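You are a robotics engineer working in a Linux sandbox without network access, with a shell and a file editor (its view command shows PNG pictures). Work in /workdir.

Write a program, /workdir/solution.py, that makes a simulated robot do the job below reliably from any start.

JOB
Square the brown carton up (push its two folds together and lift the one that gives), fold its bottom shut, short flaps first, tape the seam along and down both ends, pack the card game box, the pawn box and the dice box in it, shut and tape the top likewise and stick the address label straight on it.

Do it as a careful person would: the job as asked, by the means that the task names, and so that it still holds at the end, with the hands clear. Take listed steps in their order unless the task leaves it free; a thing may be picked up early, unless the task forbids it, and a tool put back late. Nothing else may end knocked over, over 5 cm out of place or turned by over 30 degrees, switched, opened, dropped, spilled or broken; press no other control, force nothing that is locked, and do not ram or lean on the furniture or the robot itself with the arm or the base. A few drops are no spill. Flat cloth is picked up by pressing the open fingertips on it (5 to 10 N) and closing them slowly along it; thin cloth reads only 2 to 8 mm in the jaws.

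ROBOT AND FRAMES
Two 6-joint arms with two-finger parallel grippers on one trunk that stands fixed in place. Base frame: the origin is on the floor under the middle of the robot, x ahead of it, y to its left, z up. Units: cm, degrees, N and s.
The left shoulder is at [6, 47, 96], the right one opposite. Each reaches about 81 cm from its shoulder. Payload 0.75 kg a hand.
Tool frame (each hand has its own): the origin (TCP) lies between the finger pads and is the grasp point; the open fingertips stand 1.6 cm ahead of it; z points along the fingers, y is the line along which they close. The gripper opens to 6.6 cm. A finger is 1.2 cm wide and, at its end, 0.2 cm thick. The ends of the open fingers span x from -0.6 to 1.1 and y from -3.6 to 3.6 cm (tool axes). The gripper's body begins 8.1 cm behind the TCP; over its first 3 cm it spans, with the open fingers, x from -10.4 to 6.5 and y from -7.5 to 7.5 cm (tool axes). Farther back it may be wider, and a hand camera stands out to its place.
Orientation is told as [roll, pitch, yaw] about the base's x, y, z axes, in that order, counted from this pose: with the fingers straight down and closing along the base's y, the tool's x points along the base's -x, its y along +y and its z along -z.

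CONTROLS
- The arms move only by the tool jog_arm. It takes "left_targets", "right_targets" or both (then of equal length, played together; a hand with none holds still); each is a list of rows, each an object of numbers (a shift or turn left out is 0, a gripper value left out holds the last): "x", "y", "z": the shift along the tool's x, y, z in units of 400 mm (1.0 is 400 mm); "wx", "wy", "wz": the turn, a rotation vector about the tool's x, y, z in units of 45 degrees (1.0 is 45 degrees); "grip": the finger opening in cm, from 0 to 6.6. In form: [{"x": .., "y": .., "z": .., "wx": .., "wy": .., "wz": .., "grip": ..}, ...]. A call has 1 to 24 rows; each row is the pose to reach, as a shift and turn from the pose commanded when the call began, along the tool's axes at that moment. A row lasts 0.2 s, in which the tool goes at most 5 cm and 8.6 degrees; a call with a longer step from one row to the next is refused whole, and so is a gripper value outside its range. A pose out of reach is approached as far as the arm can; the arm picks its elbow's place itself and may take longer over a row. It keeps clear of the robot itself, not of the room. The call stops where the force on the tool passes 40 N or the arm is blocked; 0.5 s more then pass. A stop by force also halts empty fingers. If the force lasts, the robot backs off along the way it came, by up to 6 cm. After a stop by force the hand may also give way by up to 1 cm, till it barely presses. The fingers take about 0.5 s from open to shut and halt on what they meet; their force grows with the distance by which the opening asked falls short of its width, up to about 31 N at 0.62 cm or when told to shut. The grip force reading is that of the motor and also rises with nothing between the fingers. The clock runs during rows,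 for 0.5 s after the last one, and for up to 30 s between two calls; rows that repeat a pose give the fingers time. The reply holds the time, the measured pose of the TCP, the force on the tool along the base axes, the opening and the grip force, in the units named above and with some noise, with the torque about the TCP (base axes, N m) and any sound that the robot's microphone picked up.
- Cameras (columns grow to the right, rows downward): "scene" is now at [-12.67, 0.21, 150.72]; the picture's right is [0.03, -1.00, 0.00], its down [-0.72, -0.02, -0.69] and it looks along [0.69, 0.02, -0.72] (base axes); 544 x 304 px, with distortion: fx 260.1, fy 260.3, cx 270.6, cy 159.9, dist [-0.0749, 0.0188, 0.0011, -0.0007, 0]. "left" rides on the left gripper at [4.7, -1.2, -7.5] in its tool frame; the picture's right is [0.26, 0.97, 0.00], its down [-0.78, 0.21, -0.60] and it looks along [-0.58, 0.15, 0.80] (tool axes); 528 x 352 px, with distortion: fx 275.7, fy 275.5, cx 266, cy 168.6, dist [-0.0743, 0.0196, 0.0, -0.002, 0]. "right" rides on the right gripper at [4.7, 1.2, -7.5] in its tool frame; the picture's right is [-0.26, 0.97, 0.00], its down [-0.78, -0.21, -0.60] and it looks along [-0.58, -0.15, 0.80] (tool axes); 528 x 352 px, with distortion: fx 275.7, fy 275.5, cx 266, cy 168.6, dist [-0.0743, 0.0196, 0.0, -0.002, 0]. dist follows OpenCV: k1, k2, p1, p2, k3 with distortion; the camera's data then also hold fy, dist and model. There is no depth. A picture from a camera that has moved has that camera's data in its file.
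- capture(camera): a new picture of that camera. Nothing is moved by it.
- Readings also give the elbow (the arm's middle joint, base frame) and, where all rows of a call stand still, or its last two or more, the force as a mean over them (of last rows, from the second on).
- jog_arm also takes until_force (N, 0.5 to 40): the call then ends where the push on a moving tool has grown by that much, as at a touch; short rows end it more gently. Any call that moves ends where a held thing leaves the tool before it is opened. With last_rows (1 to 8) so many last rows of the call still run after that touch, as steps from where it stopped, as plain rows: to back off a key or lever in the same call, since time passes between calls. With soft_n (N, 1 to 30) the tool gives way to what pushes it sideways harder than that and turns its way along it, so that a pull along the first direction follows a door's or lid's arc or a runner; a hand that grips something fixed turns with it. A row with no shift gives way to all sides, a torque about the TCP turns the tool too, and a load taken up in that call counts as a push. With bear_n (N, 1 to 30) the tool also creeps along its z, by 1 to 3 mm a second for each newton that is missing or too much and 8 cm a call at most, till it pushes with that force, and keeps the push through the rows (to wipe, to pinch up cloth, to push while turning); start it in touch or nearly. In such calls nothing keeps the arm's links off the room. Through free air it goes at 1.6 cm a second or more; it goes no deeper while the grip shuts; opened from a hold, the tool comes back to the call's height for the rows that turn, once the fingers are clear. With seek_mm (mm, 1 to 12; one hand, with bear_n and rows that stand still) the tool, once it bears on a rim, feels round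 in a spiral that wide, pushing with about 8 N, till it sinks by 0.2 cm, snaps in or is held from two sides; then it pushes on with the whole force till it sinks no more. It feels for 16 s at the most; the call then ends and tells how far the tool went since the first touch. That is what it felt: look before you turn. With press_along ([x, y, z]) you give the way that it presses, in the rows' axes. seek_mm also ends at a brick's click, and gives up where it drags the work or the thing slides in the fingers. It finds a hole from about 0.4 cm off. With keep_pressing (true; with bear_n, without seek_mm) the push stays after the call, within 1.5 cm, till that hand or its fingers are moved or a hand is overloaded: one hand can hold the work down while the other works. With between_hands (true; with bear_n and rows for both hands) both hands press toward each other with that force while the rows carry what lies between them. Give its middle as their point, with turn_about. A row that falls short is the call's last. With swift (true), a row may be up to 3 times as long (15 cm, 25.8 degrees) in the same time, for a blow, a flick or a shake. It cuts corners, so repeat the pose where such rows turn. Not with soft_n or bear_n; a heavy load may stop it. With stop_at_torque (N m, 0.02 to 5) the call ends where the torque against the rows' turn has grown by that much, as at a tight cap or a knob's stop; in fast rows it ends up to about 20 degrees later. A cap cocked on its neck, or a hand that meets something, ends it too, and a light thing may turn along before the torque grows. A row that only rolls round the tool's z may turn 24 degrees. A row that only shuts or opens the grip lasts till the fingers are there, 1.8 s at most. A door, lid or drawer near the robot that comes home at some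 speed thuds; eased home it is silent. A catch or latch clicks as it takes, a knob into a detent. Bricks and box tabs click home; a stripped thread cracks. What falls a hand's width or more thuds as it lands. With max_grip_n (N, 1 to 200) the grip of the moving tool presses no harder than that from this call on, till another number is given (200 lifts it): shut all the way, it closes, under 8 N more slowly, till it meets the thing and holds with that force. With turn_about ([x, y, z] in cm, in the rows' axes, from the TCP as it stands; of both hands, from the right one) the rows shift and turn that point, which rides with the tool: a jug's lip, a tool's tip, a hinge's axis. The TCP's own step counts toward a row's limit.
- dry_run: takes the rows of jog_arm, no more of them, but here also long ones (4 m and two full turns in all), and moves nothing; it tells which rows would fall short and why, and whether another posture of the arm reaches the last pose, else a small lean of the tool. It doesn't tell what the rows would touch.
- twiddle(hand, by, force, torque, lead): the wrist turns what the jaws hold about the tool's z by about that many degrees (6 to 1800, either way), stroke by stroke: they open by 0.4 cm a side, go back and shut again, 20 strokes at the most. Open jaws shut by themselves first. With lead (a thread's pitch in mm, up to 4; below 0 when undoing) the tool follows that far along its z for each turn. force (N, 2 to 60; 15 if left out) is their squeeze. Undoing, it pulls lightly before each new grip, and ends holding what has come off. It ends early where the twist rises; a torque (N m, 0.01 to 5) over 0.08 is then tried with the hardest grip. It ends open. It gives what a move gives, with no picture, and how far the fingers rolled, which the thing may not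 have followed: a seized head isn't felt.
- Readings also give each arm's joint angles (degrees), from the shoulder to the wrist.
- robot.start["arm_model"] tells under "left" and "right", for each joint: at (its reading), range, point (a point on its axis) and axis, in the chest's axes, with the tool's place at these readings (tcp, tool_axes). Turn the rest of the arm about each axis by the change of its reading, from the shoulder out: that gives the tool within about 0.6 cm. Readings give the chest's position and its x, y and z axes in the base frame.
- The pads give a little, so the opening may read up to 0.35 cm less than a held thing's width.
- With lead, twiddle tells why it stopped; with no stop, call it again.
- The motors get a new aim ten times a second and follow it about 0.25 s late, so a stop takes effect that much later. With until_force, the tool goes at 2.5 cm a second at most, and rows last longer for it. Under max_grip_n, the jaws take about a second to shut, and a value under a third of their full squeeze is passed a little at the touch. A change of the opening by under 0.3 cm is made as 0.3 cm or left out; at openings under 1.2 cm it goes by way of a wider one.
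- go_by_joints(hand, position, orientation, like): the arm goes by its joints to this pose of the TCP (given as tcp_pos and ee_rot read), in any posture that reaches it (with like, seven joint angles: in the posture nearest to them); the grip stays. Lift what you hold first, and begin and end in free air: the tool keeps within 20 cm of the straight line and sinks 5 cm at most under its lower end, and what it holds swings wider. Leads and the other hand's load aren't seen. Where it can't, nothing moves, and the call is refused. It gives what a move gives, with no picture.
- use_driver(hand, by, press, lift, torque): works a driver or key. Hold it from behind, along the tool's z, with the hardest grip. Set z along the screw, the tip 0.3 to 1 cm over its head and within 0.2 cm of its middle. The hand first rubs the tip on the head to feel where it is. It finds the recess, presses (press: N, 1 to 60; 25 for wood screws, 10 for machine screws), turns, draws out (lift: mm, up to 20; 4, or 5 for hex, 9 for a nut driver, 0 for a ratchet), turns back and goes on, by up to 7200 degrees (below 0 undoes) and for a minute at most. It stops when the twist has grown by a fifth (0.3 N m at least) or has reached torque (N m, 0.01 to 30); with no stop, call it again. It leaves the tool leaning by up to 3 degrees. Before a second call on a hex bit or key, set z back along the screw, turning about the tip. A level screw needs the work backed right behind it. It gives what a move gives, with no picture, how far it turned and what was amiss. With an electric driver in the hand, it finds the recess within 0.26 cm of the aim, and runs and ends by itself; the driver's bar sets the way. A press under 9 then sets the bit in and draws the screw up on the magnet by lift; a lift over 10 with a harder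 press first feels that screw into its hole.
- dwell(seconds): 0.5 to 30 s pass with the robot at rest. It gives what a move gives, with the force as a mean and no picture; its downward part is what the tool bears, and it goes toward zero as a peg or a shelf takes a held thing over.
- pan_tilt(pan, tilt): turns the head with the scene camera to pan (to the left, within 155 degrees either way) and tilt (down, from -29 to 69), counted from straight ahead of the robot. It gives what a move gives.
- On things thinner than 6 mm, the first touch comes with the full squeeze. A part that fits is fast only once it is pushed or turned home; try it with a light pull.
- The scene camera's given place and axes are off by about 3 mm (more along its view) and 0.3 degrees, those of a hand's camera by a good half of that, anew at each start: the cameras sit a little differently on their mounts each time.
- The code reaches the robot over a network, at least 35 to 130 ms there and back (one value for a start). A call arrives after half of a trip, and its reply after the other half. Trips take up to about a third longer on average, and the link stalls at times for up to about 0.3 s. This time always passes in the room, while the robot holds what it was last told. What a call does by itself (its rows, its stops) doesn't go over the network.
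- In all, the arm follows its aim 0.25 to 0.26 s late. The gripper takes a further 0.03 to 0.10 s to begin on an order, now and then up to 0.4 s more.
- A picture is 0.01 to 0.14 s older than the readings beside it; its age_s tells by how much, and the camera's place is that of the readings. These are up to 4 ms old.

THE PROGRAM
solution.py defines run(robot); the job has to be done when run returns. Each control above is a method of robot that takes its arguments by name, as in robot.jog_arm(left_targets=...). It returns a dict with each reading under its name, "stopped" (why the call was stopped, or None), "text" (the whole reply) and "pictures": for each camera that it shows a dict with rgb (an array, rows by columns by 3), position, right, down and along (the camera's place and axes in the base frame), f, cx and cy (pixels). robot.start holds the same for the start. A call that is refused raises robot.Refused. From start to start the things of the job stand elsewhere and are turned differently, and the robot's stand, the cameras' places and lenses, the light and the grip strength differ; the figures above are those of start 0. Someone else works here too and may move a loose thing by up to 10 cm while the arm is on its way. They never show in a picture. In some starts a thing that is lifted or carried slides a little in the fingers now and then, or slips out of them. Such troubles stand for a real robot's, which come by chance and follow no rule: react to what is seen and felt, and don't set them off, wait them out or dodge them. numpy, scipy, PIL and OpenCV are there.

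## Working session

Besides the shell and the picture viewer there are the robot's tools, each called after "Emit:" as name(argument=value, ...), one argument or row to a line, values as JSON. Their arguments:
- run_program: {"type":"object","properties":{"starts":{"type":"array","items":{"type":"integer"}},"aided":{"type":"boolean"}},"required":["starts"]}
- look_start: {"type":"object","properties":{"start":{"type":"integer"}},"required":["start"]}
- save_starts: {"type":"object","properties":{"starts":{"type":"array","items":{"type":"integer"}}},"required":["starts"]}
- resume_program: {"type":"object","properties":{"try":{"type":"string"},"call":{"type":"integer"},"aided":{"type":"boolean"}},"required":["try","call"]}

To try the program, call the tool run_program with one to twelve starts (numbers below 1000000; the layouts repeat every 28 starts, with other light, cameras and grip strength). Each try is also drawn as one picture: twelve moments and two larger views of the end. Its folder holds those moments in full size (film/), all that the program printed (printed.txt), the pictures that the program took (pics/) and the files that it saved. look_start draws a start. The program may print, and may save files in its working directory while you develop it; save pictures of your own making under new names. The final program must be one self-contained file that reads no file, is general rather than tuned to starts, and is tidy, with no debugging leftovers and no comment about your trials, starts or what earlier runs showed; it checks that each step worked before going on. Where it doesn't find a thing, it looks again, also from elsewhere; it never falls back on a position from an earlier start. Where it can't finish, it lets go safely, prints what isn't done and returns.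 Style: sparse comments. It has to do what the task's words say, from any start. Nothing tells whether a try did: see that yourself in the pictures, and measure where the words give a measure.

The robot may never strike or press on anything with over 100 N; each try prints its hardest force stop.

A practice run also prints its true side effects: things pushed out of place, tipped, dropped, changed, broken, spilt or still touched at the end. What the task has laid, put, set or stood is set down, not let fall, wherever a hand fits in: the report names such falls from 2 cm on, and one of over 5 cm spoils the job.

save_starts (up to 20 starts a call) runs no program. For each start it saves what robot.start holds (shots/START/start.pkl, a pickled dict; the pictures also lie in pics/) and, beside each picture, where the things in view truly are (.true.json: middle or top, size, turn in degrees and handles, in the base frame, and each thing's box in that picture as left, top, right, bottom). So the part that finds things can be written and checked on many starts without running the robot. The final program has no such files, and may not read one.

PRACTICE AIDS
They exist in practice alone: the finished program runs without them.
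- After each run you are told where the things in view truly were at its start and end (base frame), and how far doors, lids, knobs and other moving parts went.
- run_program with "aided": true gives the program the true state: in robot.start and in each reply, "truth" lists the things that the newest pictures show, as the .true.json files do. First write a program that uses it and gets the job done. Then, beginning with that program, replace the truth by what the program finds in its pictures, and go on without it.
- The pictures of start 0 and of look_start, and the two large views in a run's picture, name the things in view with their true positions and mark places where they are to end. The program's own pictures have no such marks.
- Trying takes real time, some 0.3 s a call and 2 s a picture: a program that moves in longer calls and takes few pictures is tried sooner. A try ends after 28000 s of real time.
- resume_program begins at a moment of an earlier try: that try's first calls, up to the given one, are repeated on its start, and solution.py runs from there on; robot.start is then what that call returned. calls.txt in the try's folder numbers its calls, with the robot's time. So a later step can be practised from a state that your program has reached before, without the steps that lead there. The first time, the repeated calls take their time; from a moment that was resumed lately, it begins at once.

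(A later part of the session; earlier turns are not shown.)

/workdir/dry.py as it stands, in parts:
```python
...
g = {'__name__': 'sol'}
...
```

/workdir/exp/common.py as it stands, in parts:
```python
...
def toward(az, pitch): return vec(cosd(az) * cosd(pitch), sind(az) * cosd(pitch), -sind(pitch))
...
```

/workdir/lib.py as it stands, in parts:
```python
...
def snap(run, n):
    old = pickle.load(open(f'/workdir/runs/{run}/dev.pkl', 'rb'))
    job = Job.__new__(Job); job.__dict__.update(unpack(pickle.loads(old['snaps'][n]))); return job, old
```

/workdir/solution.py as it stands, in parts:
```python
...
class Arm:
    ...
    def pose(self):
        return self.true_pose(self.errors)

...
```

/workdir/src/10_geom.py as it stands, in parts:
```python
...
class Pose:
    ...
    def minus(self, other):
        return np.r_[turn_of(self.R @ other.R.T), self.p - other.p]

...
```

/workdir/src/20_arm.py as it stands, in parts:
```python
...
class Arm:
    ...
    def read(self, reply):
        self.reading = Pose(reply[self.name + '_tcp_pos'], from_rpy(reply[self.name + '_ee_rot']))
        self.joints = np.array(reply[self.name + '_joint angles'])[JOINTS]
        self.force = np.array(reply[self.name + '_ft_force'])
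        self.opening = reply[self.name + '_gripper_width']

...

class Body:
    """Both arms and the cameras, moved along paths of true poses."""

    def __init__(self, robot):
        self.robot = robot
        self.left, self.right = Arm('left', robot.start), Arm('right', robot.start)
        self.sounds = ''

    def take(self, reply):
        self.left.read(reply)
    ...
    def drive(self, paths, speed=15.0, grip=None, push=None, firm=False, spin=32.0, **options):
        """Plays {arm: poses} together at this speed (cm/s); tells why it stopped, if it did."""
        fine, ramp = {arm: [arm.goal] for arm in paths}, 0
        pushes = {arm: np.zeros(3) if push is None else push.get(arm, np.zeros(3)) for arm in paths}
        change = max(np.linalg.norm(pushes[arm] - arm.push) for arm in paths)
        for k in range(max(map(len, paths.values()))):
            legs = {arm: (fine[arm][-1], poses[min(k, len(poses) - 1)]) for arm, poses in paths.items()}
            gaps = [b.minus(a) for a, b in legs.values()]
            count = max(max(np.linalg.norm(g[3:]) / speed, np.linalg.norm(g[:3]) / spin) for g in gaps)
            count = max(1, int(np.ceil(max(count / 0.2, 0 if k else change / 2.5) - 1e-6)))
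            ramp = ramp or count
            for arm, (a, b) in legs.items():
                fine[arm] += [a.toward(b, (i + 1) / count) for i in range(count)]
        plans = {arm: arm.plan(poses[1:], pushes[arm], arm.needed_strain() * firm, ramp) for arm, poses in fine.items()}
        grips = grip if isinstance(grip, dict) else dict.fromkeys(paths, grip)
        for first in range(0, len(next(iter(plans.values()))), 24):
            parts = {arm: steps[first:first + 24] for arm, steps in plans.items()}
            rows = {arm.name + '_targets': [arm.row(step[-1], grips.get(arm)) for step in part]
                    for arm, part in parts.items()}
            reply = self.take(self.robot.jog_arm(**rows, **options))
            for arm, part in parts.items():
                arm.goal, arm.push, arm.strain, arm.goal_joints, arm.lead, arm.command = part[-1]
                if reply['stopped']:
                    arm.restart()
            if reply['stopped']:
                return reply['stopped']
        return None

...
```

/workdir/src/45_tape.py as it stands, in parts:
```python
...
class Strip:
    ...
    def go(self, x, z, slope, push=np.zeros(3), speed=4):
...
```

```bash
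cd /workdir && cat src/30_board.py src/40_carton.py src/45_tape.py src/50_job.py src/90_dev.py
```

```text
MAT = (18.4, 43.4)


def board_lines():
    """Points and tangents on the mat's 5 cm grid and, running clockwise, on its rim."""
    points, tangents, rim = [], [], []
    for axis in (0, 1):
        along = np.eye(3)[1 - axis]
        runs = np.arange(0.6 - MAT[1 - axis], MAT[1 - axis] - 0.5, 1.0)
        grid = [(c, 1, False) for c in range(-40, 41, 5) if abs(c) < MAT[axis] - 1]
        for place, way, edge in grid + [(s * MAT[axis], s * (1 - 2 * axis), True) for s in (-1, 1)]:
            points += [np.eye(3)[axis] * place + along * r for r in runs]
            tangents += [along * way] * len(runs)
            rim += [edge] * len(runs)
    return np.array(points), np.array(tangents), np.array(rim)


LINE_POINTS, LINE_TANGENTS, ON_RIM = board_lines()


def match_board(camera, board, reach):
    points = board @ LINE_POINTS
    uv, normal, rgb = camera.across(points, LINE_TANGENTS @ board.R.T, reach + 3)
    grey, sat = np.log(rgb.mean(2) + 8), saturation(rgb)

    def at(a, k):
        return a[:, 6 + k:a.shape[1] - 6 + k]

    ridge = at(grey, 0) - np.maximum(at(grey, -6) + at(grey, -4), at(grey, 6) + at(grey, 4)) / 2
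    ridge[(at(sat, 0) > 0.3) | (at(grey, 0) < np.log(45)) | (np.abs(at(grey, -6) - at(grey, 6)) > 0.12)] = 0
    edge = (at(rgb, 2) - at(rgb, -2))[..., 0] / 255
    edge[(at(sat, -6) > 0.3) | (at(grey, -6) < np.log(40)) | (at(rgb, 3)[..., 0] < 140)] = 0
    offset, height = peaks(np.where(ON_RIM[:, None], edge / 0.12, ridge / 0.03))
    found = height > 1
    return found, (uv + offset[:, None] * normal)[found], normal[found]


def fit_board(camera, board, place, x, spread, reaches):
    """Refines x so that the lines fit; place(x) gives the camera and the board."""
    for reach in reaches:
        found, seen, normal = match_board(*place(x), reach)

        def misses(x):
            moved, there = place(x)
            return np.r_[((moved.project(there @ LINE_POINTS[found]) - seen) * normal).sum(1), 2 * x / spread]

        fit = least_squares(misses, x, loss='cauchy', f_scale=max(reach / 6, 0.4), max_nfev=15)
        x = fit.x
    good = np.abs(fit.fun[:-len(x)]) < 0.5
    return x, int(good.sum()), fit.jac[:-len(x)][good]


def locate_camera(camera, board, slack):
    """The camera's true pose and its covariance from the board's lines, or None."""
    spread = np.repeat([slack, 0.25 * slack + 0.2], 3)
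    starts = [np.zeros(6)]
    if slack > 2:
        starts += [np.r_[2.3 * (np.array(s) * 2 - 1), 0, 0, 0] for s in np.ndindex(2, 2, 2)]
    reaches = (16, 9, 5, 3) if slack > 1 else (8, 4, 3)
    fits = [fit_board(camera, board, lambda x: (camera.at(camera.pose.nudged(x)), board), x, spread, reaches)
            for x in starts]
    x, count, J = max(fits, key=lambda fit: fit[1] - 20 * np.linalg.norm(fit[0][3:]))
    if count < 50 or np.abs(x / spread).max() > 4:
        return None
    return camera.pose.nudged(x), np.linalg.inv(J.T @ J / 0.5 ** 2 + np.diag(0.1 / spread ** 2))


def ground(camera, centre, half, step, z=TABLE):
    """The picture laid flat on a level: colours and points on a grid along the axes of centre."""
    a, b = np.meshgrid(*(np.arange(-h, h + 1e-6, step) for h in half), indexing='ij')
    points = centre @ np.stack([a, b, 0 * a], -1)
    points[..., 2] = z
    return camera.sample(points), points


def find_board(camera):
    """The board's pose: x away from the robot, y to the left along its length."""
    rgb, points = ground(camera, flat_pose(50, -10, 0), (60, 90), 1.0)
    grey = np.nan_to_num((saturation(rgb) < 0.22) & (rgb.mean(2) > 45)).astype(np.float32)
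    a, b = np.meshgrid(np.arange(-38, 39), np.arange(-56, 57), indexing='ij')
    best = (0, None)
    for yaw in range(-30, 31, 2):
        local = np.abs(np.stack([a, b, 0 * a], -1) @ turn(Z * yaw))
        out = np.maximum(local[..., 0] - MAT[0], local[..., 1] - MAT[1])
        shape = ((out < 0) & (out > -4)).astype(np.float32) - ((out > 0) & (out < 3))
        score = cv2.filter2D(grey, -1, shape, borderType=cv2.BORDER_CONSTANT)
        if score.max() > best[0]:
            best = (score.max(), (*points[np.unravel_index(score.argmax(), score.shape)][:2], yaw))
    if best[1] is None:
        return None
    x, count, _ = fit_board(camera, None, lambda x: (camera, flat_pose(*(best[1] + x))), np.zeros(3),
                            vec(3, 3, 3), (8, 4, 3))
    return flat_pose(*(best[1] + x)) if count > 50 else None


LONG, WIDE, HIGH, FLAP, CARD = 22.0, 16.0, 10.0, 8.0, 0.4
SIDES = ('front', 'back', 'left', 'right')
TOP, BOTTOM = 1, -1


class Carton:
    """Its frame lies in the middle of the tube: x along the long walls, z toward the top."""

    def __init__(self, pose, angle, flaps=None):
        self.pose, self.angle = pose, angle
        self.flaps = dict(flaps or {(side, end): 0.0 for side in SIDES for end in (TOP, BOTTOM)})

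    def wall(self, side):
        """Middle of the wall's inner face, half its length, its direction and its outward normal."""
        slant = vec(-cosd(self.angle), sind(self.angle), 0)
        if side in ('front', 'back'):
            sign = 1 if side == 'back' else -1
            return sign * slant * WIDE / 2, LONG / 2, X, sign * Y
        sign = 1 if side == 'left' else -1
        return sign * X * LONG / 2, WIDE / 2, slant, sign * np.cross(slant, Z)

    def flap(self, side, end, angle=None):
        """Middle of the flap's hinge, the way to its free edge and its outward normal."""
        middle, half, _, normal = self.wall(side)
        angle = self.flaps[side, end] if angle is None else angle
        hinge = middle + normal * CARD / 2 + end * Z * (HIGH / 2 + (0.04 if half > WIDE / 2 else -0.3))
        return hinge, end * Z * cosd(angle) - normal * sind(angle), normal * cosd(angle) + end * Z * sind(angle)


# The gun's frame: the origin in the roller, x from the handle to the roller, y toward the roll.
GUN_TILT, GUN_PIVOT = 45, vec(-19.3, 3.35, 0)
WALL_ROLL, TOP_ROLL = 12.6, 1.5


def gun_grip(tilt):
    """The tool in the gun's frame once the gun has swung by this angle in the fingers."""
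    return tip((-18.7, 3.35, -1.7), turn(180 * Z) @ DOWN).turned(-tilt * Y, vec(-18.7, 0, -1.3))


GUN_GRIP = gun_grip(GUN_TILT)


def gun_at(x, z, slope, y=0.0):
    """The gun in the frame on the carton's top, whose x runs along the seam away from the robot."""
    axes = np.column_stack([vec(cosd(slope), 0, -sind(slope)), vec(sind(slope), 0, cosd(slope)), -Y])
    return Pose((x, y, z), axes)


class Strip:
    """Lays tape with the held gun; the rip of the roll tells that it sticks."""

    def __init__(self, body, top):
        self.body, self.arm, self.top = body, body.right, top
        self.skew = self.slide = self.aside = self.lean = 0.0
        self.force = 4.5

    def held(self, skew):
        return GUN_GRIP.turned(-Z * skew, GUN_PIVOT).shifted(-X * self.slide)

    def roller(self, skew=None):
        return (self.top.inv() @ self.arm.pose @ self.held(self.skew if skew is None else skew).inv()).p

    def go(self, x, z, slope, push=np.zeros(3), speed=4):
        self.arm.contact = self.held(self.skew).inv().p
        pose = self.top @ gun_at(x, z, slope, self.aside + self.lean) @ self.held(self.skew)
        stopped = self.body.move(self.arm, pose, speed=speed, push={self.arm: self.top.R @ push})
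        P(np.round(self.roller(), 1), f'e{slope:.0f} f{np.linalg.norm(push):.1f} sk{self.skew:.0f} sl{self.slide:.1f} y{self.aside:.1f}{self.lean:+.1f}', f'w{self.arm.opening}' * (self.arm.opening > 2.19), SPY.last.get('heard', '')) #dev
        if self.arm.opening < 1.2:
            raise Failed('the tape gun has slipped out of the hand')
        if stopped:
            raise Failed(f'the tape gun was stopped: {stopped}')

    @staticmethod
    def place(face, along):
        """Where the roller stands on this face, the gun's slope there, and the face's normal."""
        if face == 'top':
            return along, TOP_ROLL, 73 + 0.7 * along, Z
        return (WALL_ROLL, along, 95, X) if face == 'far' else (-WALL_ROLL, along, 24, -X)

    def hover(self, face, along, gap, speed=4):
        x, z, slope, normal = self.place(face, along)
        self.skew = self.lean = 0.0
        self.go(x + gap * normal[0], z + gap * normal[2], slope, speed=speed)

    def press(self, face, along, force):
        """Rolls there under this force, and learns from the touch how the gun has given way in the fingers."""
        x, z, slope, normal = self.place(face, along)
        self.go(x, z, slope, -force * normal)
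        if face == 'far':
            self.skew = min(np.arange(-3, 16, 0.25), key=lambda skew: abs(self.roller(skew)[0] - x))
        else:
            self.slide = np.clip(self.slide + (self.roller() - (x, 0, z)) @ normal, -2, 2)
        self.lean = np.clip(self.lean + 0.6 * (self.aside - self.roller()[1]), -0.6, 0.6)

    def land(self, face, along):
        self.hover(face, along, 0.6)
        self.body.settle(self.arm)
        self.press(face, along, 3)
        self.press(face, along, self.force)

    def bear_down(self, face, along):
        for force in np.arange(self.force, 8.1, 0.8):
            if force > self.force:
                self.press(face, along, force)
            if self.body.heard('rip'):
                self.force = min(max(self.force, force + 0.5 * (force > self.force)), 7.0)
                return True
        return False

    def stick(self, face, behind, along):
        """Rolls on to this place; where no tape comes, tries again to either side."""
        if behind != along:
            self.body.heard('rip')
            self.press(face, along, self.force)
        if self.bear_down(face, along):
            return True
        middle = self.aside
        for shift in (0.8, -0.8, 1.7, -1.7):
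            self.hover(face, along, 1.0)
            self.aside = middle + shift
            self.hover(face, behind, 1.0)
            self.land(face, behind)
            if behind != along:
                self.body.heard('rip')
                self.press(face, along, self.force)
            if self.bear_down(face, along):
                self.aside += 0.2 * np.sign(shift)
                return True
        self.hover(face, along, 1.0)
        self.aside = middle
        self.land(face, along)
        return False

    def run(self, face, stations, halfway=None):
        """Tapes one face; tells at how many of the stations tape came."""
        self.body.heard('rip')
        self.land(face, stations[0])
        stuck = 0
        for k, along in enumerate(stations[:-1]):
            stuck += self.stick(face, stations[max(k - 1, 0)], along)
            if k == 2 and halfway:
                halfway()
        self.press(face, stations[-1], self.force)
        self.hover(face, stations[-1], 1.2)
        return stuck


class Job(Body):
    def look(self, arm, slack=0.7, learn=True):
        """A picture of this hand's camera, placed by the board's lines where they show."""
        camera = self.picture(arm.name).at(arm.camera_pose())
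        found = locate_camera(camera, self.board, slack)
        if found is None:
            return camera
        if learn:
            arm.learn(*found)
        expected = np.diag(np.repeat([0.6 * slack, 0.3 * slack], 3) ** 2)
        change = expected @ np.linalg.solve(expected + found[1], found[0].minus(arm.camera_pose()))
        return camera.at(arm.camera_pose().nudged(change))

    def overview(self):
        camera = self.picture('scene')
        return camera.at(camera.pose.nudged(self.head_error))

    def park_pose(self, arm):
        return Pose((22, 52 * arm.side, 108), DOWN)

    def get_bearings(self):
        for arm in (self.left, self.right):
            self.jump(arm, Pose((30, 38 * arm.side, 108), DOWN))
        self.drive({arm: [self.park_pose(arm)] for arm in (self.left, self.right)})
        for pan, tilt in ((-12, 50), (0, 45), (-25, 55)):
            self.take(self.robot.pan_tilt(pan=pan, tilt=tilt))
            camera = self.picture('scene')
            self.board = find_board(camera)
            found = self.board and locate_camera(camera, self.board, 0.3)
            if found:
                break
        else:
            raise Failed('the packing board was not found')
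        self.head_error = found[0].minus(camera.pose)
        self.first_view = camera.at(found[0])
        views = {self.right: [((40, -42, 100), (0, 20, 0)), ((45, -30, 97), (20, 0, 90)), ((40, -18, 99), (10, -5, -50))],
                 self.left: [((36, 22, 100), (-10, 20, 0)), ((45, 22, 99), (-5, 0, -90)), ((40, 16, 99), (-25, 0, 40))]}
        for k in range(3):
            self.drive({arm: [Pose(poses[k][0], from_rpy(poses[k][1]))] for arm, poses in views.items()})
            for arm in views:
                self.look(arm, slack=(3, 1.5, 1.5)[k])
        for arm in views:
            if np.sqrt(np.diag(arm.doubt)[:6]).max() > 1.5:
                raise Failed(f'the {arm.name} camera could not be placed on the board')


import pickle, os, sys, time
np.set_printoptions(linewidth=200, suppress=True, precision=2)


class Spy:
    """Dev only: counts calls, logs replies and snapshots the job before each call."""
    def __init__(s, robot, n=0):
        s.r, s.n, s.job, s.snaps, s.log, s.start, s.Refused, s.truth, s.pics = robot, n, None, {}, [], robot.start, robot.Refused, {}, {}
        s.note(robot.start)
    def note(s, r):
        s.fresh = {t['name']: t for t in r.get('truth', [])}; s.truth.update(s.fresh)
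    def snap(s):
        if s.job is not None:
            d = {k: v for k, v in s.job.__dict__.items() if k != 'robot' and not isinstance(v, Camera)}
            s.snaps[s.n] = pickle.dumps(pack(d))
    def __getattr__(s, name):
        def call(**kw):
            s.snap(); r = getattr(s.r, name)(**kw); s.n += 1; s.note(r)
            e = {k: v for k, v in r.items() if k not in ('pictures', 'text', 'truth')}
            e.update(n=s.n, call=name, kw={k: v for k, v in kw.items() if 'targets' not in k}, truth=dict(s.fresh), fn=[f.name for f in __import__('traceback').extract_stack()[-6:-1]])
            if r.get('stopped'): P('STOPPED', name, r['stopped'])
            for line in r.get('text', '').split('\n')[:0 if r.get('heard') == 'rip' else 99]:
                if 'sound' in line or 'heard' in line: P('SOUND', line)
            for c, p in r.get('pictures', {}).items(): s.pics[s.n] = (c, p)
            s.log.append(e); s.last = r
            return r
        return call


def pack(o):
    if isinstance(o, dict): return {k: pack(v) for k, v in o.items()}
    if type(o) in (list, tuple): return type(o)(pack(v) for v in o)
    if type(o).__name__ in CLASSES: return {'__class__': type(o).__name__, **pack(o.__dict__)}
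    return o
def unpack(o):
    if isinstance(o, dict) and '__class__' in o:
        c = globals()[o['__class__']]; x = c.__new__(c); x.__dict__.update({k: unpack(v) for k, v in o.items() if k != '__class__'}); return x
    if isinstance(o, dict): return {k: unpack(v) for k, v in o.items()}
    if type(o) in (list, tuple): return type(o)(unpack(v) for v in o)
    return o
CLASSES = [k for k, v in list(globals().items()) if isinstance(v, type) and v.__module__ == __name__]
LINES = []
def P(*a):
    LINES.append(f'[{SPY.n}] ' + ' '.join(str(np.round(x, 2)) if isinstance(x, (np.ndarray, float)) else str(x) for x in a))
def T(*names):
    for k, t in SPY.truth.items():
        if any(n in k for n in names): P('  T' if k in SPY.fresh else '  t(old)', k.replace('brown carton', 'bc'), *[f'{a}={t[a]}' for a in ('centre', 'yaw', 'tilt', 'now', 'axis') if a in t])
def ANG():
    f = {k[13:]: t['now'] for k, t in SPY.fresh.items() if 'now' in t}
    w = [v if 'back' not in k else 180 - v for k, v in f.items() if 'wall' in k]
    P('  wall', round(w[0], 1) if w else None, *[e + ' ' + ' '.join(f"{s[0]}={f[f'{s} {e} flap']:.0f}" for s in ('left', 'right', 'front', 'back') if f'{s} {e} flap' in f) for e in ('bottom', 'top')])
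def Q(*arms):
    for a in arms: P(a.name, 'q', a.joints)
def S(*arms):
    for a in arms: P(a.name[0], 'tip', np.round(a.pose @ (1.6 * Z), 1), 'miss', np.round(a.pose.minus(a.goal), 1), 'tw', round(a.twist(), 2), 'F', a.force, 'w', a.opening)


def run(robot):
    global SPY
    t0 = time.time()
    SPY = Spy(robot, RESUME[1] if RESUME else 0)
    if RESUME:
        old = pickle.load(open(f'/workdir/runs/{RESUME[0]}/dev.pkl', 'rb'))
        job = Job.__new__(Job); job.__dict__.update(unpack(pickle.loads(old['snaps'][RESUME[1]]))); job.robot = SPY; job.__dict__.setdefault('sounds', '')
        for a in (job.left, job.right):
            for k, v in dict(load=(0.0, np.zeros(3)), push=np.zeros(3), contact=Z, strain=np.zeros(6)).items(): a.__dict__.setdefault(k, v)
        SPY.snaps = {k: v for k, v in old['snaps'].items() if k <= RESUME[1]}
        for e in old['log']:
            if e['n'] <= RESUME[1]:
                SPY.truth.update(e['truth']); SPY.log.append(e)
                if sum('brown carton ' in k for k in e['truth']) > 5: SPY.seen = e['truth']
    else:
        job = Job(SPY)
    SPY.job = job
    try:
        experiment(job)
    except Exception:
        import traceback; P(traceback.format_exc()[-1200:])
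    SPY.snap()
    pickle.dump(dict(snaps=SPY.snaps, log=SPY.log, pics=SPY.pics), open('dev.pkl', 'wb'))
    P('real time', time.time() - t0)
    open('log.txt', 'w').write('\n'.join(LINES) + '\n')


def true_carton(job=None, fresh=None):
    f = {k[13:]: t for k, t in (fresh or SPY.fresh or SPY.seen).items() if k.startswith('brown carton ') and 'now' in t}
    w = [t['now'] if 'back' not in k else 180 - t['now'] for k, t in f.items() if 'wall' in k]
    c = Carton(Pose(), w[0]); a, b = [], []
    old = {k[13:]: t for k, t in SPY.truth.items() if k.startswith('brown carton ') and 'flap' in k} if not fresh else {}
    for k, t in {**old, **f}.items():
        if 'flap' in k: c.flaps[k.split()[0], TOP if 'top' in k else BOTTOM] = t['now']
    for k, t in f.items():
        side = k.split()[0]
        if 'wall' in k: m, _, _, n = c.wall(side); a.append(m + 0.2 * n); b.append(t['centre'])
        else:
            h, d, _ = c.flap(side, TOP if 'top' in k else BOTTOM); a += [h, h + 4 * d]; b += [t['pivot'], t['centre']]
    a, b = np.array(a), np.array(b)
    R = Rotation.align_vectors(b - b.mean(0), a - a.mean(0))[0].as_matrix()
    c.pose = Pose(b.mean(0) - R @ a.mean(0), R); c.fit = np.abs(c.pose @ a - b).max()
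    if job is not None: c.pose = c.pose.shifted(true_offset(job))
    return c
def true_offset(job):
    t = SPY.truth['packing board']['centre']
    return np.r_[job.board.p[:2] - t[:2], 0]
def TC(job, look=True):
    if look: job.picture('scene')
    if not SPY.fresh and 'planned' in job.__dict__: return job.planned
    try: c = true_carton(job)
    except Exception as e: P('no carton truth', e); return job.__dict__.get('carton')
    f = {k[13:] for k in SPY.fresh}
    P('  C', np.round(c.pose.p, 1), 'yaw', round(c.pose.yaw, 1), 'z', c.pose.R[:, 2], 'th', round(c.angle, 1), *[e + ' ' + ' '.join(f"{s[0]}={c.flaps[s, k]:.0f}" for s in ('left', 'right', 'front', 'back') if f'{s} {e} flap' in f) for e, k in (('bottom', BOTTOM), ('top', TOP))])
    return c
```

```bash
cd /workdir && cat exp/common.py exp/b.py exp/a.py exp/stand.py dry.py lib.py mk lg see
```

```text
def upright(j):
    """frame on the wall tops, y along the seam"""
    c = TC(j)
    if isinstance(c, Pose): return c
    return flat_pose(*c.pose.p[:2], wrap(c.pose.yaw + 90, 180), c.pose.p[2] + 4.95)
def toward(az, pitch): return vec(cosd(az) * cosd(pitch), sind(az) * cosd(pitch), -sind(pitch))
def swivel(j, F, G):
    R = j.right
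    def at(K, up=0): return K @ tip(vec(-8.2, 0, 5.5 + up), aim(-Z, X))
    way = [at(F, 6), at(F)] + [at(F.toward(G, t).shifted(1.5 * Z)) for t in np.linspace(0, 1, 7)] + [at(G)]
    j.reach(R, way[0], way[1:], grip=4)
    j.move(R, way[1], speed=8); j.grip(R, 0); S(R)
    j.move(R, *way[2:-1], speed=8); S(R); TC(j)
    j.move(R, way[-1], speed=3); j.grip(R, 4)
    j.move(R, at(G, 6), speed=8)
def crease(j, F, s, depth=3.8, to=2.0, hold=10):
    R = j.right
    def at(up): return F @ tip(vec(2.0, s * 9.3, up - 0.3), aim(toward(0, 76), Y))
    j.reach(R, at(10.5), [at(-depth)], grip=6.6)
    j.move(R, at(5), speed=10); j.move(R, at(-depth), speed=6); S(R); TC(j)
    j.grip(R, to); j.robot.dwell(seconds=hold); S(R); TC(j)
    j.grip(R, 6.6); j.move(R, at(10.5), speed=10); TC(j)
def longs(j, F):
    L, R = j.left, j.right
    w = 2.8
    def at(arm, a, off=0.0, up=0, r=6.0, roll=0, w=w):
        s = arm.side
        z = toward(-50, 45) if s > 0 else toward(90, 48)
        Rt = aim(z, Y)
        if roll: Rt = Pose(R=Rt).toward(Pose(R=aim(z, np.cross(Z, z))), roll).R
        p = vec(-4 if s > 0 else 0, s * (8.2 - r * sind(a) + (0.2 + off) * cosd(a)), r * cosd(a) + (0.2 + off) * sind(a) + up)
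        return F @ tip(p, Rt, (0.5 if s > 0 else 0, s * w / 2, 1.6))
    def both(*angles, **k): return {a: [at(a, x, **k) for x in angles] for a in (L, R)}
    for a in (R, L): j.reach(a, at(a, 0, 2, up=5), [at(a, x) for x in (0, 30, 60, 90)], grip=w)
    j.drive(both(0, off=1), speed=8); S(L, R); TC(j)
    for a, h, v in ((8, 1.5, 0), (20, 3, 0.5), (35, 4, 2), (50, 4, 3), (70, 3, 5), (90, 1, 8)):
        if j.drive(both(a), speed=4, firm=True, push={k: F.R @ vec(0, -k.side * h, -v) for k in (L, R)}): break
        P(*[np.round((k.pose.p - k.goal.p) @ F.R, 1) for k in (L, R)], L.strain, R.strain)
        if a in (20, 50, 90): k = TC(j)
def across(j):
    F = upright(j)
    return F if F is j.__dict__.get('planned') and j.__dict__.get('isx') else flat_pose(*F.p[:2], wrap(F.yaw - 90, 180), F.p[2])
def straddle(F, up=0.0, x=-6.0):
    z = toward(-45, 45)
    return F @ tip(vec(x, 0, 0.2 + up), aim(z, np.cross(Z, z)), (0.55, 0, 1.6))
def GT(j):
    t = SPY.fresh.get('blue tape gun')
    if not t: return
    K = j.right.pose @ GUN_GRIP.inv(); o = true_offset(j)
    c, h = K.inv() @ (t['centre'] + o), K.inv() @ (t['handles'][0] + o)
    d = c - h; sk = np.degrees(np.arctan2(d[1], d[0]) - np.arctan2(1.75, 9.25)); pv = np.degrees(np.arctan2(d[2], 9.25))
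    roller = c + turn(Z * sk) @ turn(-Y * pv) @ vec(14.15, -5.1, 0)
    P(f'  gun skew {sk:.1f} pivot {pv:.1f} tilt', t['tilt'], 'roller in hand', np.round(roller, 1), 'in F', np.round(j.planned.inv() @ (K @ roller), 1) if 'planned' in j.__dict__ else '')
def tipped(G, pitch, roll=0, yaw=0):
    corner = G @ vec(1.0, -0.5, -2.9)
    return G.turned(G.R @ X * roll, corner).turned(G.R @ Y * pitch, corner).turned(Z * yaw, corner)
def spun(R, q, to):
    return [R.chain(np.r_[q[:5], a])[0].shifted(R.errors[12:]) for a in np.linspace(q[5], to, 9)[1:]]
def take_gun(j):
    R = j.right
    G = j.gun = flat_pose(57.7 + .39, -53.05 + .15, 3.4, 78.8)
    j.reach(R, (G @ gun_grip(0)).shifted(8 * Z), [G @ gun_grip(0)], grip=5.5); j.settle(R)
    j.move(R, G @ gun_grip(0), speed=6); j.grip(R, 0, max_grip_n=12)
    R.load = (0.2, GUN_GRIP.inv() @ vec(-15, 4.5, 0))
    j.move(R, *[tipped(G, a) @ gun_grip(a) for a in np.linspace(0, GUN_TILT, 6)[1:]], speed=6); j.grip(R, 0, max_grip_n=200); S(R); j.picture('scene'); GT(j)
    R.load = (0.35, GUN_GRIP.inv() @ vec(-12, 4.5, 0)); R.contact = GUN_GRIP.inv() @ np.zeros(3)
    j.move(R, R.goal.shifted(7 * Z), speed=8); j.lifted = R.goal_joints
    j.move(R, *spun(R, R.goal_joints, -65), spin=40); j.picture('scene'); GT(j)
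def strip(F, up=0.0):
    z = toward(-60, 40)
    return F @ tip(vec(0, 6.0, 0.2 + up), aim(z, np.cross(Z, z)), (0.55, 0, 1.6))
def watch(arm, eye, target, up=-1):
    z = unit(np.asarray(target, float) - eye); cam = Pose(eye, aim(z, -up * Z))
    return cam @ arm.eye.inv()
def give_gun(j):
    R, G = j.right, j.gun
    way = spun(R, j.lifted, -65)[::-1] + [(tipped(G, GUN_TILT) @ GUN_GRIP).shifted(7 * Z)]
    j.move(R, way[0], speed=12); j.move(R, *way[1:], spin=40)
    j.move(R, (tipped(G, GUN_TILT) @ GUN_GRIP).shifted(0.2 * Z), speed=6)
    R.load = (0.2, GUN_GRIP.inv() @ vec(-15, 4.5, 0))
    j.grip(R, 0, max_grip_n=12)
    j.move(R, *[tipped(G, a) @ gun_grip(a) for a in np.linspace(GUN_TILT, 0, 6)[1:]], speed=6)
    R.load = (0.0, np.zeros(3)); R.contact = Z
    j.grip(R, 5.5, max_grip_n=200); j.move(R, R.goal.shifted(10 * Z), speed=8)
def experiment(j):
    L, R = j.left, j.right
    F = j.planned
    s = Strip(j, F)
    def check(): TC(j); GT(j)
    def aside(): j.move(L, L.goal.shifted(2 * Z), strip(F, 2), grip=4, speed=10); j.move(L, strip(F), push={L: -12 * Z}, speed=5); check()
    P('far', s.run('far', (-4.5, -2.4, -1.4))); check()
    s.go(13.8, 2.8, 90); s.hover('top', 8.6, 1.3)
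    P('top', s.run('top', (8.6, 5.8, 3.0, 0.2, -2.6, -5.4, -8.3, -9.5), aside)); check()
    s.go(-13.6, 2.7, 26, speed=8)
    s.hover('near', -1.0, 1.0)
    P('near', s.run('near', (-1.0, -3.0, -3.8))); check()
    for x, z, e in ((-15, -6, 45), (-15.5, -7.5, 75), (-18, -7.5, 85), (-20, -4, 85), (-21, 1, 85), (-21, 4, 80)):
        s.go(x, z, e, speed=6)
        if j.heard('snap'): break
    s.go(-20, 4, 80, speed=10)
    j.move(R, F @ gun_at(-17, 4, 80, -18) @ GUN_GRIP, speed=12); check()
def experiment(j):
    L, R = j.left, j.right
    j.drive({L: [j.park_pose(L).shifted(vec(10, -15, 0))], R: [j.park_pose(R).shifted(vec(10, 10, 0))]})
    j.picture('scene')
    C = flat_pose(46.4 + .39, -9.3 + .15, j.board.yaw)
    u = C.R @ Y
    def l(d, h, tl=22): return C @ tip((-1.0, 11.2 - d, h + 1.1 * sind(tl)), aim(vec(0, -sind(tl), -cosd(tl)), X), (-0.55, 0, 1.6))
    def r(th, back=0, up=0):
        tilt = np.interp(th, [2, 30, 70, 100, 150], [3.5, 3.5, 10, 10, 4])
        return C @ tip(vec(-1, -11 - 16 * cosd(th) + 6.5 - back, 0.8 + 16 * sind(th) + up), from_rpy((tilt, 0, 0)), (0, 3.3, 1.6))
    j.drive({L: [l(-1, 8)], R: [r(2, 1, 8)]}, grip={L: 5, R: 6.6})
    j.drive({L: [l(-1, 0.2)], R: [r(2, 0.8, -0.15)]}, speed=8); S(L, R)
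    for f in (5, 7, 9, 12, 15):
        j.drive({L: [l(0, 0.0)], R: [r(2, 0, -0.15)]}, speed=3, push={L: -f * u, R: f * u})
        j.drive({L: [l(0, 0.0)], R: [r(8)]}, speed=2, push={L: -f * u, R: f * u}); S(L, R); ANG(); T('left wall')
        if SPY.truth['brown carton left wall']['now'] > 4: break
    j.picture('scene'); j.picture('right')
    for th, f, tl in ((15, 12, 22), (30, 9, 25), (45, 7, 30), (60, 5, 40), (75, 4, 45), (90, 4, 45)):
        j.drive({L: [l(0, 0.0, tl)], R: [r(th)]}, speed=4, push={L: -f * u, R: f * u}); S(L, R); ANG(); T('left wall')
    j.picture('scene'); j.picture('right')
def stand(j):
    L, R = j.left, j.right
    c = TC(j)
    def hand(K, depth=2.5, a=10):
        h, d, n = c.flap('back', BOTTOM, 0)
        z = -d * cosd(a) + X * sind(a)
        return K @ tip(h + d * (FLAP - depth) + X * 1.0, aim(z, -n))
    K = c.pose
    goal = j.board @ vec(-4, 2, 0)
    yaw = -75 - K.yaw
    def at(t, lift):
        phi = 90 * min(1, 1.4 * t)
        p = K.p + (goal - K.p) * t; p[2] = TABLE + 13.05 * sind(phi) + 8.3 * cosd(phi) + lift
        return Pose(p, turn(Z * yaw * t) @ turn(K.R @ X * phi) @ K.R)
    way = [hand(K.shifted(6 * Z), -5), hand(K, -2), hand(K)] + [hand(at(t, 2.5)) for t in np.linspace(0, 1, 8)] + [hand(at(1, 0))]
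    j.move(L, j.park_pose(L))
    j.reach(R, way[0], way[1:], grip=4)
    j.move(R, way[1]); j.move(R, way[2], speed=6); j.grip(R, 0); S(R)
    R.load = (0.08, vec(0, 0, 10))
    j.move(R, *way[3:-1], speed=8); S(R); TC(j)
    R.load = (0.0, vec(0, 0, 10))
    j.move(R, way[-1], speed=3); S(R); j.grip(R, 4)
    j.move(R, hand(at(1, 0), -3), speed=8); j.planned = Carton(at(1, 0), c.angle)

def experiment(j):
    L, R = j.left, j.right
    stand(j)
    c = j.planned = TC(j)
    m = c.pose @ c.wall('back')[0]
    F = flat_pose(m[0], m[1], c.pose.yaw + 90, 93.7)
    def at(arm, a, off=0.0, r=7, up=0, pitch=50):
        s = arm.side
        p = vec(0.4, s * (11.2 - r * sind(a) + (0.5 + off) * cosd(a)), r * cosd(a) + 0.5 * sind(a) + up)
        return F @ tip(p, aim(vec(0, -s * cosd(pitch), -sind(pitch)), X * s))
    def both(*angles, **k): return {a: [at(a, x, **k) for x in angles] for a in (L, R)}
    j.reach(R, at(R, 0, 5, up=6), grip=2.4); j.reach(L, at(L, 0, 5, up=6), grip=2.4)
    j.drive(both(0, off=2)); S(L, R); Q(L, R); TC(j)
    j.drive(both(0), speed=4); S(L, R); TC(j)
    for a in (10, 20, 30, 45, 60, 75, 90, 105):
        j.work(both(a), speed=4); S(L, R); TC(j)
    for a in (90, 70, 50, 30):
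        j.drive(both(a), speed=4); S(L, R); TC(j)
# offline run of solution.py with a robot that follows exactly; catches reach errors
import sys, os, pickle, numpy as np
sys.path.insert(0, '/workdir'); import shape
g = {'__name__': 'sol'}
src = open('/workdir/solution.py').read()
exec(compile(src, 'solution.py', 'exec'), g)
class Stub:
    class Refused(Exception): pass
    def __init__(s): s.start = pickle.load(open('/workdir/shots/0/start.pkl', 'rb')) if not g['RESUME'] else {}; s.t = 0; s.lo = {}; s.hi = {}
    def __getattr__(s, name):
        def call(**kw):
            job = g['SPY'].job; r = dict(stopped=None, text='', clock=s.t)
            tr = {}
            for a in (job.left, job.right):
                tr[a] = [(a.joints, a.opening)]
                q = a.joints; p = a.reading; w = a.opening
                rows = kw.get(a.name + '_targets')
                if rows:
                    last = g['Pose']()
                    for row in rows:
                        l = g['Pose'](40 * np.array([row[k] for k in 'xyz']), g['turn'](45 * np.array([row['w' + k] for k in 'xyz'])))
                        d = l.minus(last); last = l; w = row.get('grip', w)
                        if np.linalg.norm(d[:3]) > 8.6 or np.linalg.norm(d[3:]) > 5: print('ROW TOO LONG', g['SPY'].n, d.round(1))
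                        p = a.command @ l; q2 = a.solve(p.shifted(a.errors[12:]), q)[0]
                        if abs(q2 - q).max() > 14: print('FAST JOINT', g['SPY'].n, a.name, (q2 - q).round(), q.round())
                        q = q2; tr[a].append((q, w))
                        s.lo[a.name] = np.minimum(s.lo.get(a.name, q), q); s.hi[a.name] = np.maximum(s.hi.get(a.name, q), q)
                if kw.get('hand') == a.name: q = np.delete(kw['like'], 2); p = a.chain(q)[0]
                r.update({a.name + '_tcp_pos': p.p, a.name + '_ee_rot': g['to_rpy'](p.R), a.name + '_joint angles': np.insert(q, 2, 0), a.name + '_ft_force': [0, 0, 0], a.name + '_torque': [0, 0, 0], a.name + '_gripper_width': w})
            n = max(map(len, tr.values())); worst = {}
            for k in sorted(set(range(1, n, 3)) | {n - 1} - {0}):
                cl = {a: shape.cloud(a, t[min(k, len(t) - 1)][0] + a.errors[:6], t[min(k, len(t) - 1)][1]) for a, t in tr.items()}
                found = {'arms': shape.gap(*cl.values())}
                for a, c in cl.items():
                    found[a.name + ' table'] = min((round(float((v[:, 2] - np.where(v[:, 0] < 21, 83.3, 75.9)).min()), 1) + 1.5 * (p == 'finger'), p) for p, v in c.items())
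                    for key, ob in job.__dict__.get('obstacles', {}).items(): found[a.name + ' ' + key] = shape.gap({p: v for p, v in c.items() if p != 'finger'}, {key: ob})
                for key, f in found.items(): worst[key] = min(worst.get(key, f), f)
            for key, f in worst.items():
                if f[0] < (2.5 if key == 'arms' else 1.2): print('NEAR', g['SPY'].n + 1, key, *f)
            s.t += 0.6 + 0.2 * max(len(kw.get(k + '_targets', [])) for k in ('left', 'right')) + kw.get('seconds', 0)
            if name == 'capture': r['pictures'] = {kw['camera']: pickle.load(open('/workdir/shots/0/start.pkl', 'rb'))['pictures'][kw['camera']]}
            return r
        return call
os.makedirs('/workdir/tmp/dry', exist_ok=True); os.chdir('/workdir/tmp/dry')
r = Stub(); g['run'](r)
log = open('log.txt').read()
print(log if len(sys.argv) > 1 else log[log.index('Traceback'):] if 'Traceback' in log else 'ok', 'time', round(r.t))
for k in r.lo: print(k, r.lo[k].round(), r.hi[k].round())
# offline access to the library: from lib import *
import glob, pickle, os
exec(''.join(open(f).read() for f in sorted(glob.glob('/workdir/src/[1-9]*.py'))))
def snap(run, n):
    old = pickle.load(open(f'/workdir/runs/{run}/dev.pkl', 'rb'))
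    job = Job.__new__(Job); job.__dict__.update(unpack(pickle.loads(old['snaps'][n]))); return job, old
#!/bin/bash
# mk exp.py [run call]
cd /workdir; { cat src/[1-9]*.py; if [ -n "$2" ]; then echo "RESUME = ('$2', $3)"; else echo "RESUME = None"; fi; cat exp/common.py $1; } > solution.py; python3 -m py_compile solution.py
[ -n "$2" ] && [ -z "$NODRY" ] && python3 dry.py
#!/bin/bash
cd /workdir; D=$(ls -d runs/* | tail -1); echo $D; cat $D/log.txt
#!/bin/bash
# see [cols scale]: montage of the last run's pictures
cd /workdir; D=$(ls -d runs/* | tail -1); python3 mont.py tmp/m.png ${1:-3} ${2:-1} $(ls $D/pics/*.png | grep -v '/000_' | tail -${3:-12})
```

```bash
cd /workdir && python3 - <<'E'
s=open('dry.py').read()
s=s.replace("r = dict(stopped=None, text='', clock=s.t)","r = dict(stopped=None, text='', clock=s.t, heard='rip' if name == 'jog_arm' else '')")
s=s.replace("if f[0] < (2.5 if key == 'arms' else 1.2): print('NEAR', g['SPY'].n + 1, key, *f)","if f[0] < (2.5 if key == 'arms' else 1.2) and f[0] < s.near.get((key, *f[1:]), 99) - 0.5: s.near[(key, *f[1:])] = f[0]; print('NEAR', g['SPY'].n + 1, key, *f)")
s=s.replace("s.lo = {}; s.hi = {}","s.lo = {}; s.hi = {}; s.near = {}")
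open('dry.py','w').write(s)
E
./mk exp/b.py 054_start0 164 | head -30; cat shape.py
```

```text
ROW TOO LONG 165 [-1.7  4.   3.2  3.8 -1.6  3.4]
NEAR 183 arms 1.9 d405 gun
ok time 59
right [ 13. -44.  27. -86.  29. -58.] [103.  43. 119.  49.  96.  49.]
left [ 50.  34.  56.   1.  35. -54.] [64. 44. 65. 34. 44. -7.]
# rough point clouds of the arms for offline clearance checks
import numpy as np
from scipy.spatial import cKDTree
def box(x, y, z, step=1.0):
    g = np.stack(np.meshgrid(*(np.linspace(a, b, max(2, int((b - a) / step) + 1)) for a, b in (x, y, z)), indexing='ij'), -1)
    m = np.zeros(g.shape[:3], bool); m[[0, -1]] = True; m[:, [0, -1]] = True; m[:, :, [0, -1]] = True
    return g[m]
FIXED = dict(rail=box((-2.5, 2.5), (-7.6, 7.6), (-10.3, -7.6)), d405=box((-11.5, -6.5), (-3, 3), (-14, -9.5)), mount=box((-7, -2.5), (-1.5, 1.5), (-14, -11)),
             cam=box((2.5, 6.4), (-2.5, 2.5), (-9.5, -7.3)), body=box((-2.5, 2.5), (-3.5, 3.5), (-22, -10.3)))
def hand(w):
    pts = []
    for z in np.arange(1.6, -7.7, -0.6):
        f = min(1, (1.6 - z) / 6.6); hx = 0.55 + 2.25 * f; y0 = w / 2 + 0.07 * (1.6 - z); y1 = y0 + 0.2 + 2.1 * f
        pts += [(x, s * y, z) for s in (-1, 1) for x in np.linspace(-hx, hx, 3 + int(hx)) for y in (y0, y1)]
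    return dict(FIXED, finger=np.array(pts))
def tube(a, b, r):
    d = (b - a) / np.linalg.norm(b - a); u = np.cross(d, [0.3, 0.5, 0.8]); u /= np.linalg.norm(u); v = np.cross(d, u)
    return np.array([a + (b - a) * t + r * (np.cos(k) * u + np.sin(k) * v) for t in np.linspace(0, 1, 20) for k in np.arange(8) * np.pi / 4])
def disc(c, r): return np.array([(c[0] + k * np.cos(a), c[1] + k * np.sin(a), z) for a in np.arange(24) * np.pi / 12 for k, z in ((r, -2.9), (r, 0), (r, 2.6), (r / 2, -2.9))])
GUN = (np.vstack([box((-29.5, -16.5), (2.1, 4.6), (-1.6, 1.6)), disc((-10.5, 6), 5.4), disc((0, 0), 1.2), box((-18, 0), (0, 5), (-2.9, -2.7))]) - (-19.55, 3.35, -0.45)) @ np.array([[.707, 0, .707], [0, -1, 0], [.707, 0, -.707]])
def cloud(arm, q, w):
    tool, points, _ = arm.chain(q)
    parts = {k: tool @ v for k, v in hand(w).items()}
    if arm.load[0] > 0.15: parts['gun'] = tool @ GUN
    parts['forearm'] = tube(points[2], tool @ np.array([0, 0, -20.]), 3); parts['upper'] = tube(points[1], points[2], 3.5)
    return parts
def gap(a, b):
    pa, pb = np.vstack(list(a.values())), np.vstack(list(b.values()))
    na, nb = (np.repeat(list(x), [len(v) for v in x.values()]) for x in (a, b))
    d, i = cKDTree(pb).query(pa); k = d.argmin()
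    return round(float(d[k]), 1), str(na[k]), str(nb[i[k]])
```

```bash
cd /workdir && python3 - <<'E'
from lib import *
j,old=snap('054_start0',164)
R=j.right
print(R.goal.p,R.command.p,R.pose.p,R.reading.p,R.push,R.strain,R.goal_joints,R.joints,R.errors[:6],R.load,R.trim)
for e in old['log'][-20:]: print(e['n'],e['call'],e['fn'],e['stopped'])
E
grep -n "164\|165\|163" runs/054_start0/calls.txt | cut -c1-200; sed -n '/def experiment/,$p' runs/054_start0/solution.py
```

```text
[ 59.56 -21.54 108.39] [ 58.27 -21.63 111.47] [ 59.52 -21.63 108.45] [ 59.18 -21.77 108.28] [0. 0. 0.] [ 0.  0.  0. -0. -0. -0.] [ 13.97  31.07  51.49  37.94  72.53 -56.78] [ 13.9  30.8  51.6  37.5  74.  -59.1] [ 0.02  0.14 -0.19  0.18 -1.29  2.16] (0.35, array([ 5.66, -1.15,  5.02])) [ 0.07 -1.35  1.16  0.35 -0.38 -0.69]
163 capture ['<module>', 'run', 'experiment', 'TC', 'picture'] None
164 capture ['_run_code', '<module>', 'run', 'experiment', 'picture'] None
165 jog_arm ['run', 'experiment', 'go', 'move', 'drive'] None
166 jog_arm ['run', 'experiment', 'go', 'move', 'drive'] None
167 jog_arm ['run', 'experiment', 'go', 'move', 'drive'] None
168 jog_arm ['run', 'experiment', 'go', 'move', 'drive'] None
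169 capture ['_run_code', '<module>', 'run', 'experiment', 'picture'] None
170 jog_arm ['run', 'experiment', 'go', 'move', 'drive'] None
171 capture ['_run_code', '<module>', 'run', 'experiment', 'picture'] None
172 jog_arm ['run', 'experiment', 'go', 'move', 'drive'] None
173 capture ['_run_code', '<module>', 'run', 'experiment', 'picture'] None
174 jog_arm ['run', 'experiment', 'go', 'move', 'drive'] None
175 jog_arm ['run', 'experiment', 'go', 'move', 'drive'] None
176 jog_arm ['run', 'experiment', 'go', 'move', 'drive'] None
177 jog_arm ['run', 'experiment', 'go', 'move', 'drive'] None
178 capture ['<module>', 'run', 'experiment', 'TC', 'picture'] None
179 capture ['_run_code', '<module>', 'run', 'experiment', 'picture'] None
180 jog_arm ['run', 'experiment', 'go', 'move', 'drive'] None
181 jog_arm ['run', 'experiment', 'go', 'move', 'drive'] None
182 capture ['_run_code', '<module>', 'run', 'experiment', 'picture'] None
163:163 251.0 s capture
164:164 251.1 s capture
165:165 252.2 s jog_arm
def experiment(j):
    L, R = j.left, j.right
    F = j.planned
    take_gun(j); j.skew = 0.0
    t = Taper(j, F); go = t.go
    j.move(R, gun_at(F.shifted(F.R @ Y * -14), 16, -4, 90) @ GRIP, speed=12); Q(R)
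    go(15, -5, 92, speed=10); j.settle(R); TC(j); GT(j); j.picture('right')
    go(12.9, -5, 94)
    for f in (3, 4.5, 5.5, 6.5, 7.5):
        go(12.6, -5, 94, -f, 0, feel=12.6)
        if f > 5: j.picture('scene'); GT(j)
    for z in (-4, -3, -2, -1): go(12.6, z, 94, -6, 0, feel=12.6)
    TC(j); GT(j); j.picture('right')
    go(12.6, -0.5, 94, -1, 0, feel=12.6); go(13.2, -0.2, 92); j.picture('scene'); GT(j)
```

```bash
cd /workdir && python3 - <<'E'
s=open('src/20_arm.py').read()
old="""        grips = grip if isinstance(grip, dict) else dict.fromkeys(paths, grip)
"""
new="""        plans = short_steps(plans)
        grips = grip if isinstance(grip, dict) else dict.fromkeys(paths, grip)
"""
assert old in s
s=s.replace(old,new)
old='''class Body:
'''
new='''def short_steps(plans):
    """Splits the steps whose commands lie farther apart than a row may go."""
    short, last = {arm: [] for arm in plans}, {arm: arm.command for arm in plans}
    for steps in zip(*plans.values()):
        gaps = [step[-1].minus(last[arm]) for arm, step in zip(plans, steps)]
        count = int(max(max(np.linalg.norm(g[:3]) / 8.4, np.linalg.norm(g[3:]) / 4.8) for g in gaps)) + 1
        for arm, step in zip(plans, steps):
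            short[arm] += [(*step[:-1], last[arm].toward(step[-1], (i + 1) / count)) for i in range(count)]
            last[arm] = step[-1]
    return short


class Body:
'''
s=s.replace(old,new)
open('src/20_arm.py','w').write(s)
E
./mk exp/b.py 054_start0 164 | head -30
```

```text
NEAR 183 arms 2.0 d405 gun
ok time 60
right [ 13. -44.  27. -86.  29. -58.] [103.  43. 119.  49.  96.  49.]
left [ 50.  34.  56.   1.  35. -54.] [64. 44. 65. 34. 44. -7.]
```

Emit:
resume_program(
  try="054_start0",
  call=164,
  aided=true,
)

```text
start 0: the program ran to its end; ended at 305 s after 46 calls; force stops 0; side effects: swap carton front bottom is still touched; swap gun is still touched; picture: runs/056_start0/film.png
truly, at the start (base frame, cm): card game box middle [38.0, 9.3, 77.0], turned -94.0 degrees; brown carton inside top [42.0, -8.8, 84.2], turned -97.0 degrees; pawn box middle [53.7, 5.5, 77.4], turned -16.0 degrees; dice box middle [33.9, 17.3, 76.9], turned -115.0 degrees; address label middle [60.5, 16.8, 83.4], turned -97.0 degrees; brown carton front bottom flap middle [37.4, -8.3, 76.1], turned to 0.0 degrees (shut 90.0, open 0.0); brown carton left bottom flap middle [38.1, -5.3, 76.7], turned to 0.0 degrees (shut 90.0, open 0.0); brown carton back bottom flap middle [35.6, -24.2, 77.0], turned to 0.0 degrees (shut 90.0, open 0.0); brown carton left wall middle [46.8, -6.3, 76.7], turned to 2.0 degrees (shut 90.0, open 0.0); brown carton back wall middle [44.6, -25.2, 77.0], turned to 178.0 degrees (shut 90.0, open 0.0); packing board middle [47.5, -17.5, 75.4], turned -97.0 degrees; label feeder middle [63.1, 16.5, 79.6], turned -97.0 degrees; brown carton left top flap middle [55.5, -7.3, 76.7], turned to 0.0 degrees (shut 90.0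, open 0.0); brown carton front top flap middle [55.5, -10.4, 76.1], turned to 0.0 degrees (shut 90.0, open 0.0); brown carton back top flap middle [53.7, -26.2, 77.0], turned to 0.0 degrees (shut 90.0, open 0.0)
truly, at the end (base frame, cm): brown carton middle [44.8, -7.6, 89.0], turned 158.0 degrees; card game box middle [38.0, 9.3, 77.0], turned -94.0 degrees; brown carton inside top [41.8, -15.2, 93.5], turned 158.0 degrees; pawn box middle [54.8, 5.1, 77.4], turned -13.0 degrees; dice box middle [33.9, 17.3, 76.9], turned -115.0 degrees; address label middle [60.5, 16.8, 83.4], turned -97.0 degrees; brown carton front bottom flap middle [43.3, -11.4, 94.1], turned to 90.4 degrees (shut 90.0, open 0.0); blue tape gun middle [21.0, -26.7, 112.4], turned -34.0 degrees; brown carton right bottom flap middle [34.8, -12.6, 93.3], turned to 95.3 degrees (shut 90.0, open 0.0); brown carton back bottom flap middle [39.6, -18.8, 94.1], turned to 90.4 degrees (shut 90.0, open 0.0); brown carton right wall middle [31.1, -10.9, 89.0], turned to 87.6 degrees (shut 90.0, open 0.0); brown carton back wall middle [38.1, -22.5, 89.0], turned to 92.4 degrees (shut 90.0, open 0.0); brown carton right top flap middle [31.1, -10.9, 80.3], turned to 0.0 degrees (shut 90.0, open 0.0); packing board middle [47.5, -17.5, 75.4], turned -97.0 degrees; label feeder middle [63.1, 16.5, 79.6], turned -97.0 degrees; carton leaflet middle [77.8, -28.3, 88.3], turned -97.0 degrees
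truly, parts that move: brown carton front bottom flap turns from 90 (shut) to 0 (open) degrees: 0 at the start, 0 to 90.4 on the way, 90.4 at the end; brown carton left bottom flap turns from 90 (shut) to 0 (open) degrees: 0 at the start, 0 to 94.5 on the way, 94.5 at the end; brown carton back bottom flap turns from 90 (shut) to 0 (open) degrees: 0 at the start, 0 to 90.5 on the way, 90.4 at the end; brown carton left wall turns from 90 (shut) to 0 (open) degrees: 2 at the start, 2 to 87.6 on the way, 87.6 at the end; brown carton back wall turns from 90 (shut) to 0 (open) degrees: 178 at the start, 92.4 to 178 on the way, 92.4 at the end; brown carton left top flap turns from 90 (shut) to 0 (open) degrees: 0 at the start, 0 to 0 on the way, 0 at the end; brown carton front top flap turns from 90 (shut) to 0 (open) degrees: 0 at the start, 0 to 0 on the way, 0 at the end; brown carton back top flap turns from 90 (shut) to 0 (open) degrees: 0 at the start, 0 to 0.7 on the way, 0.6 at the end
```

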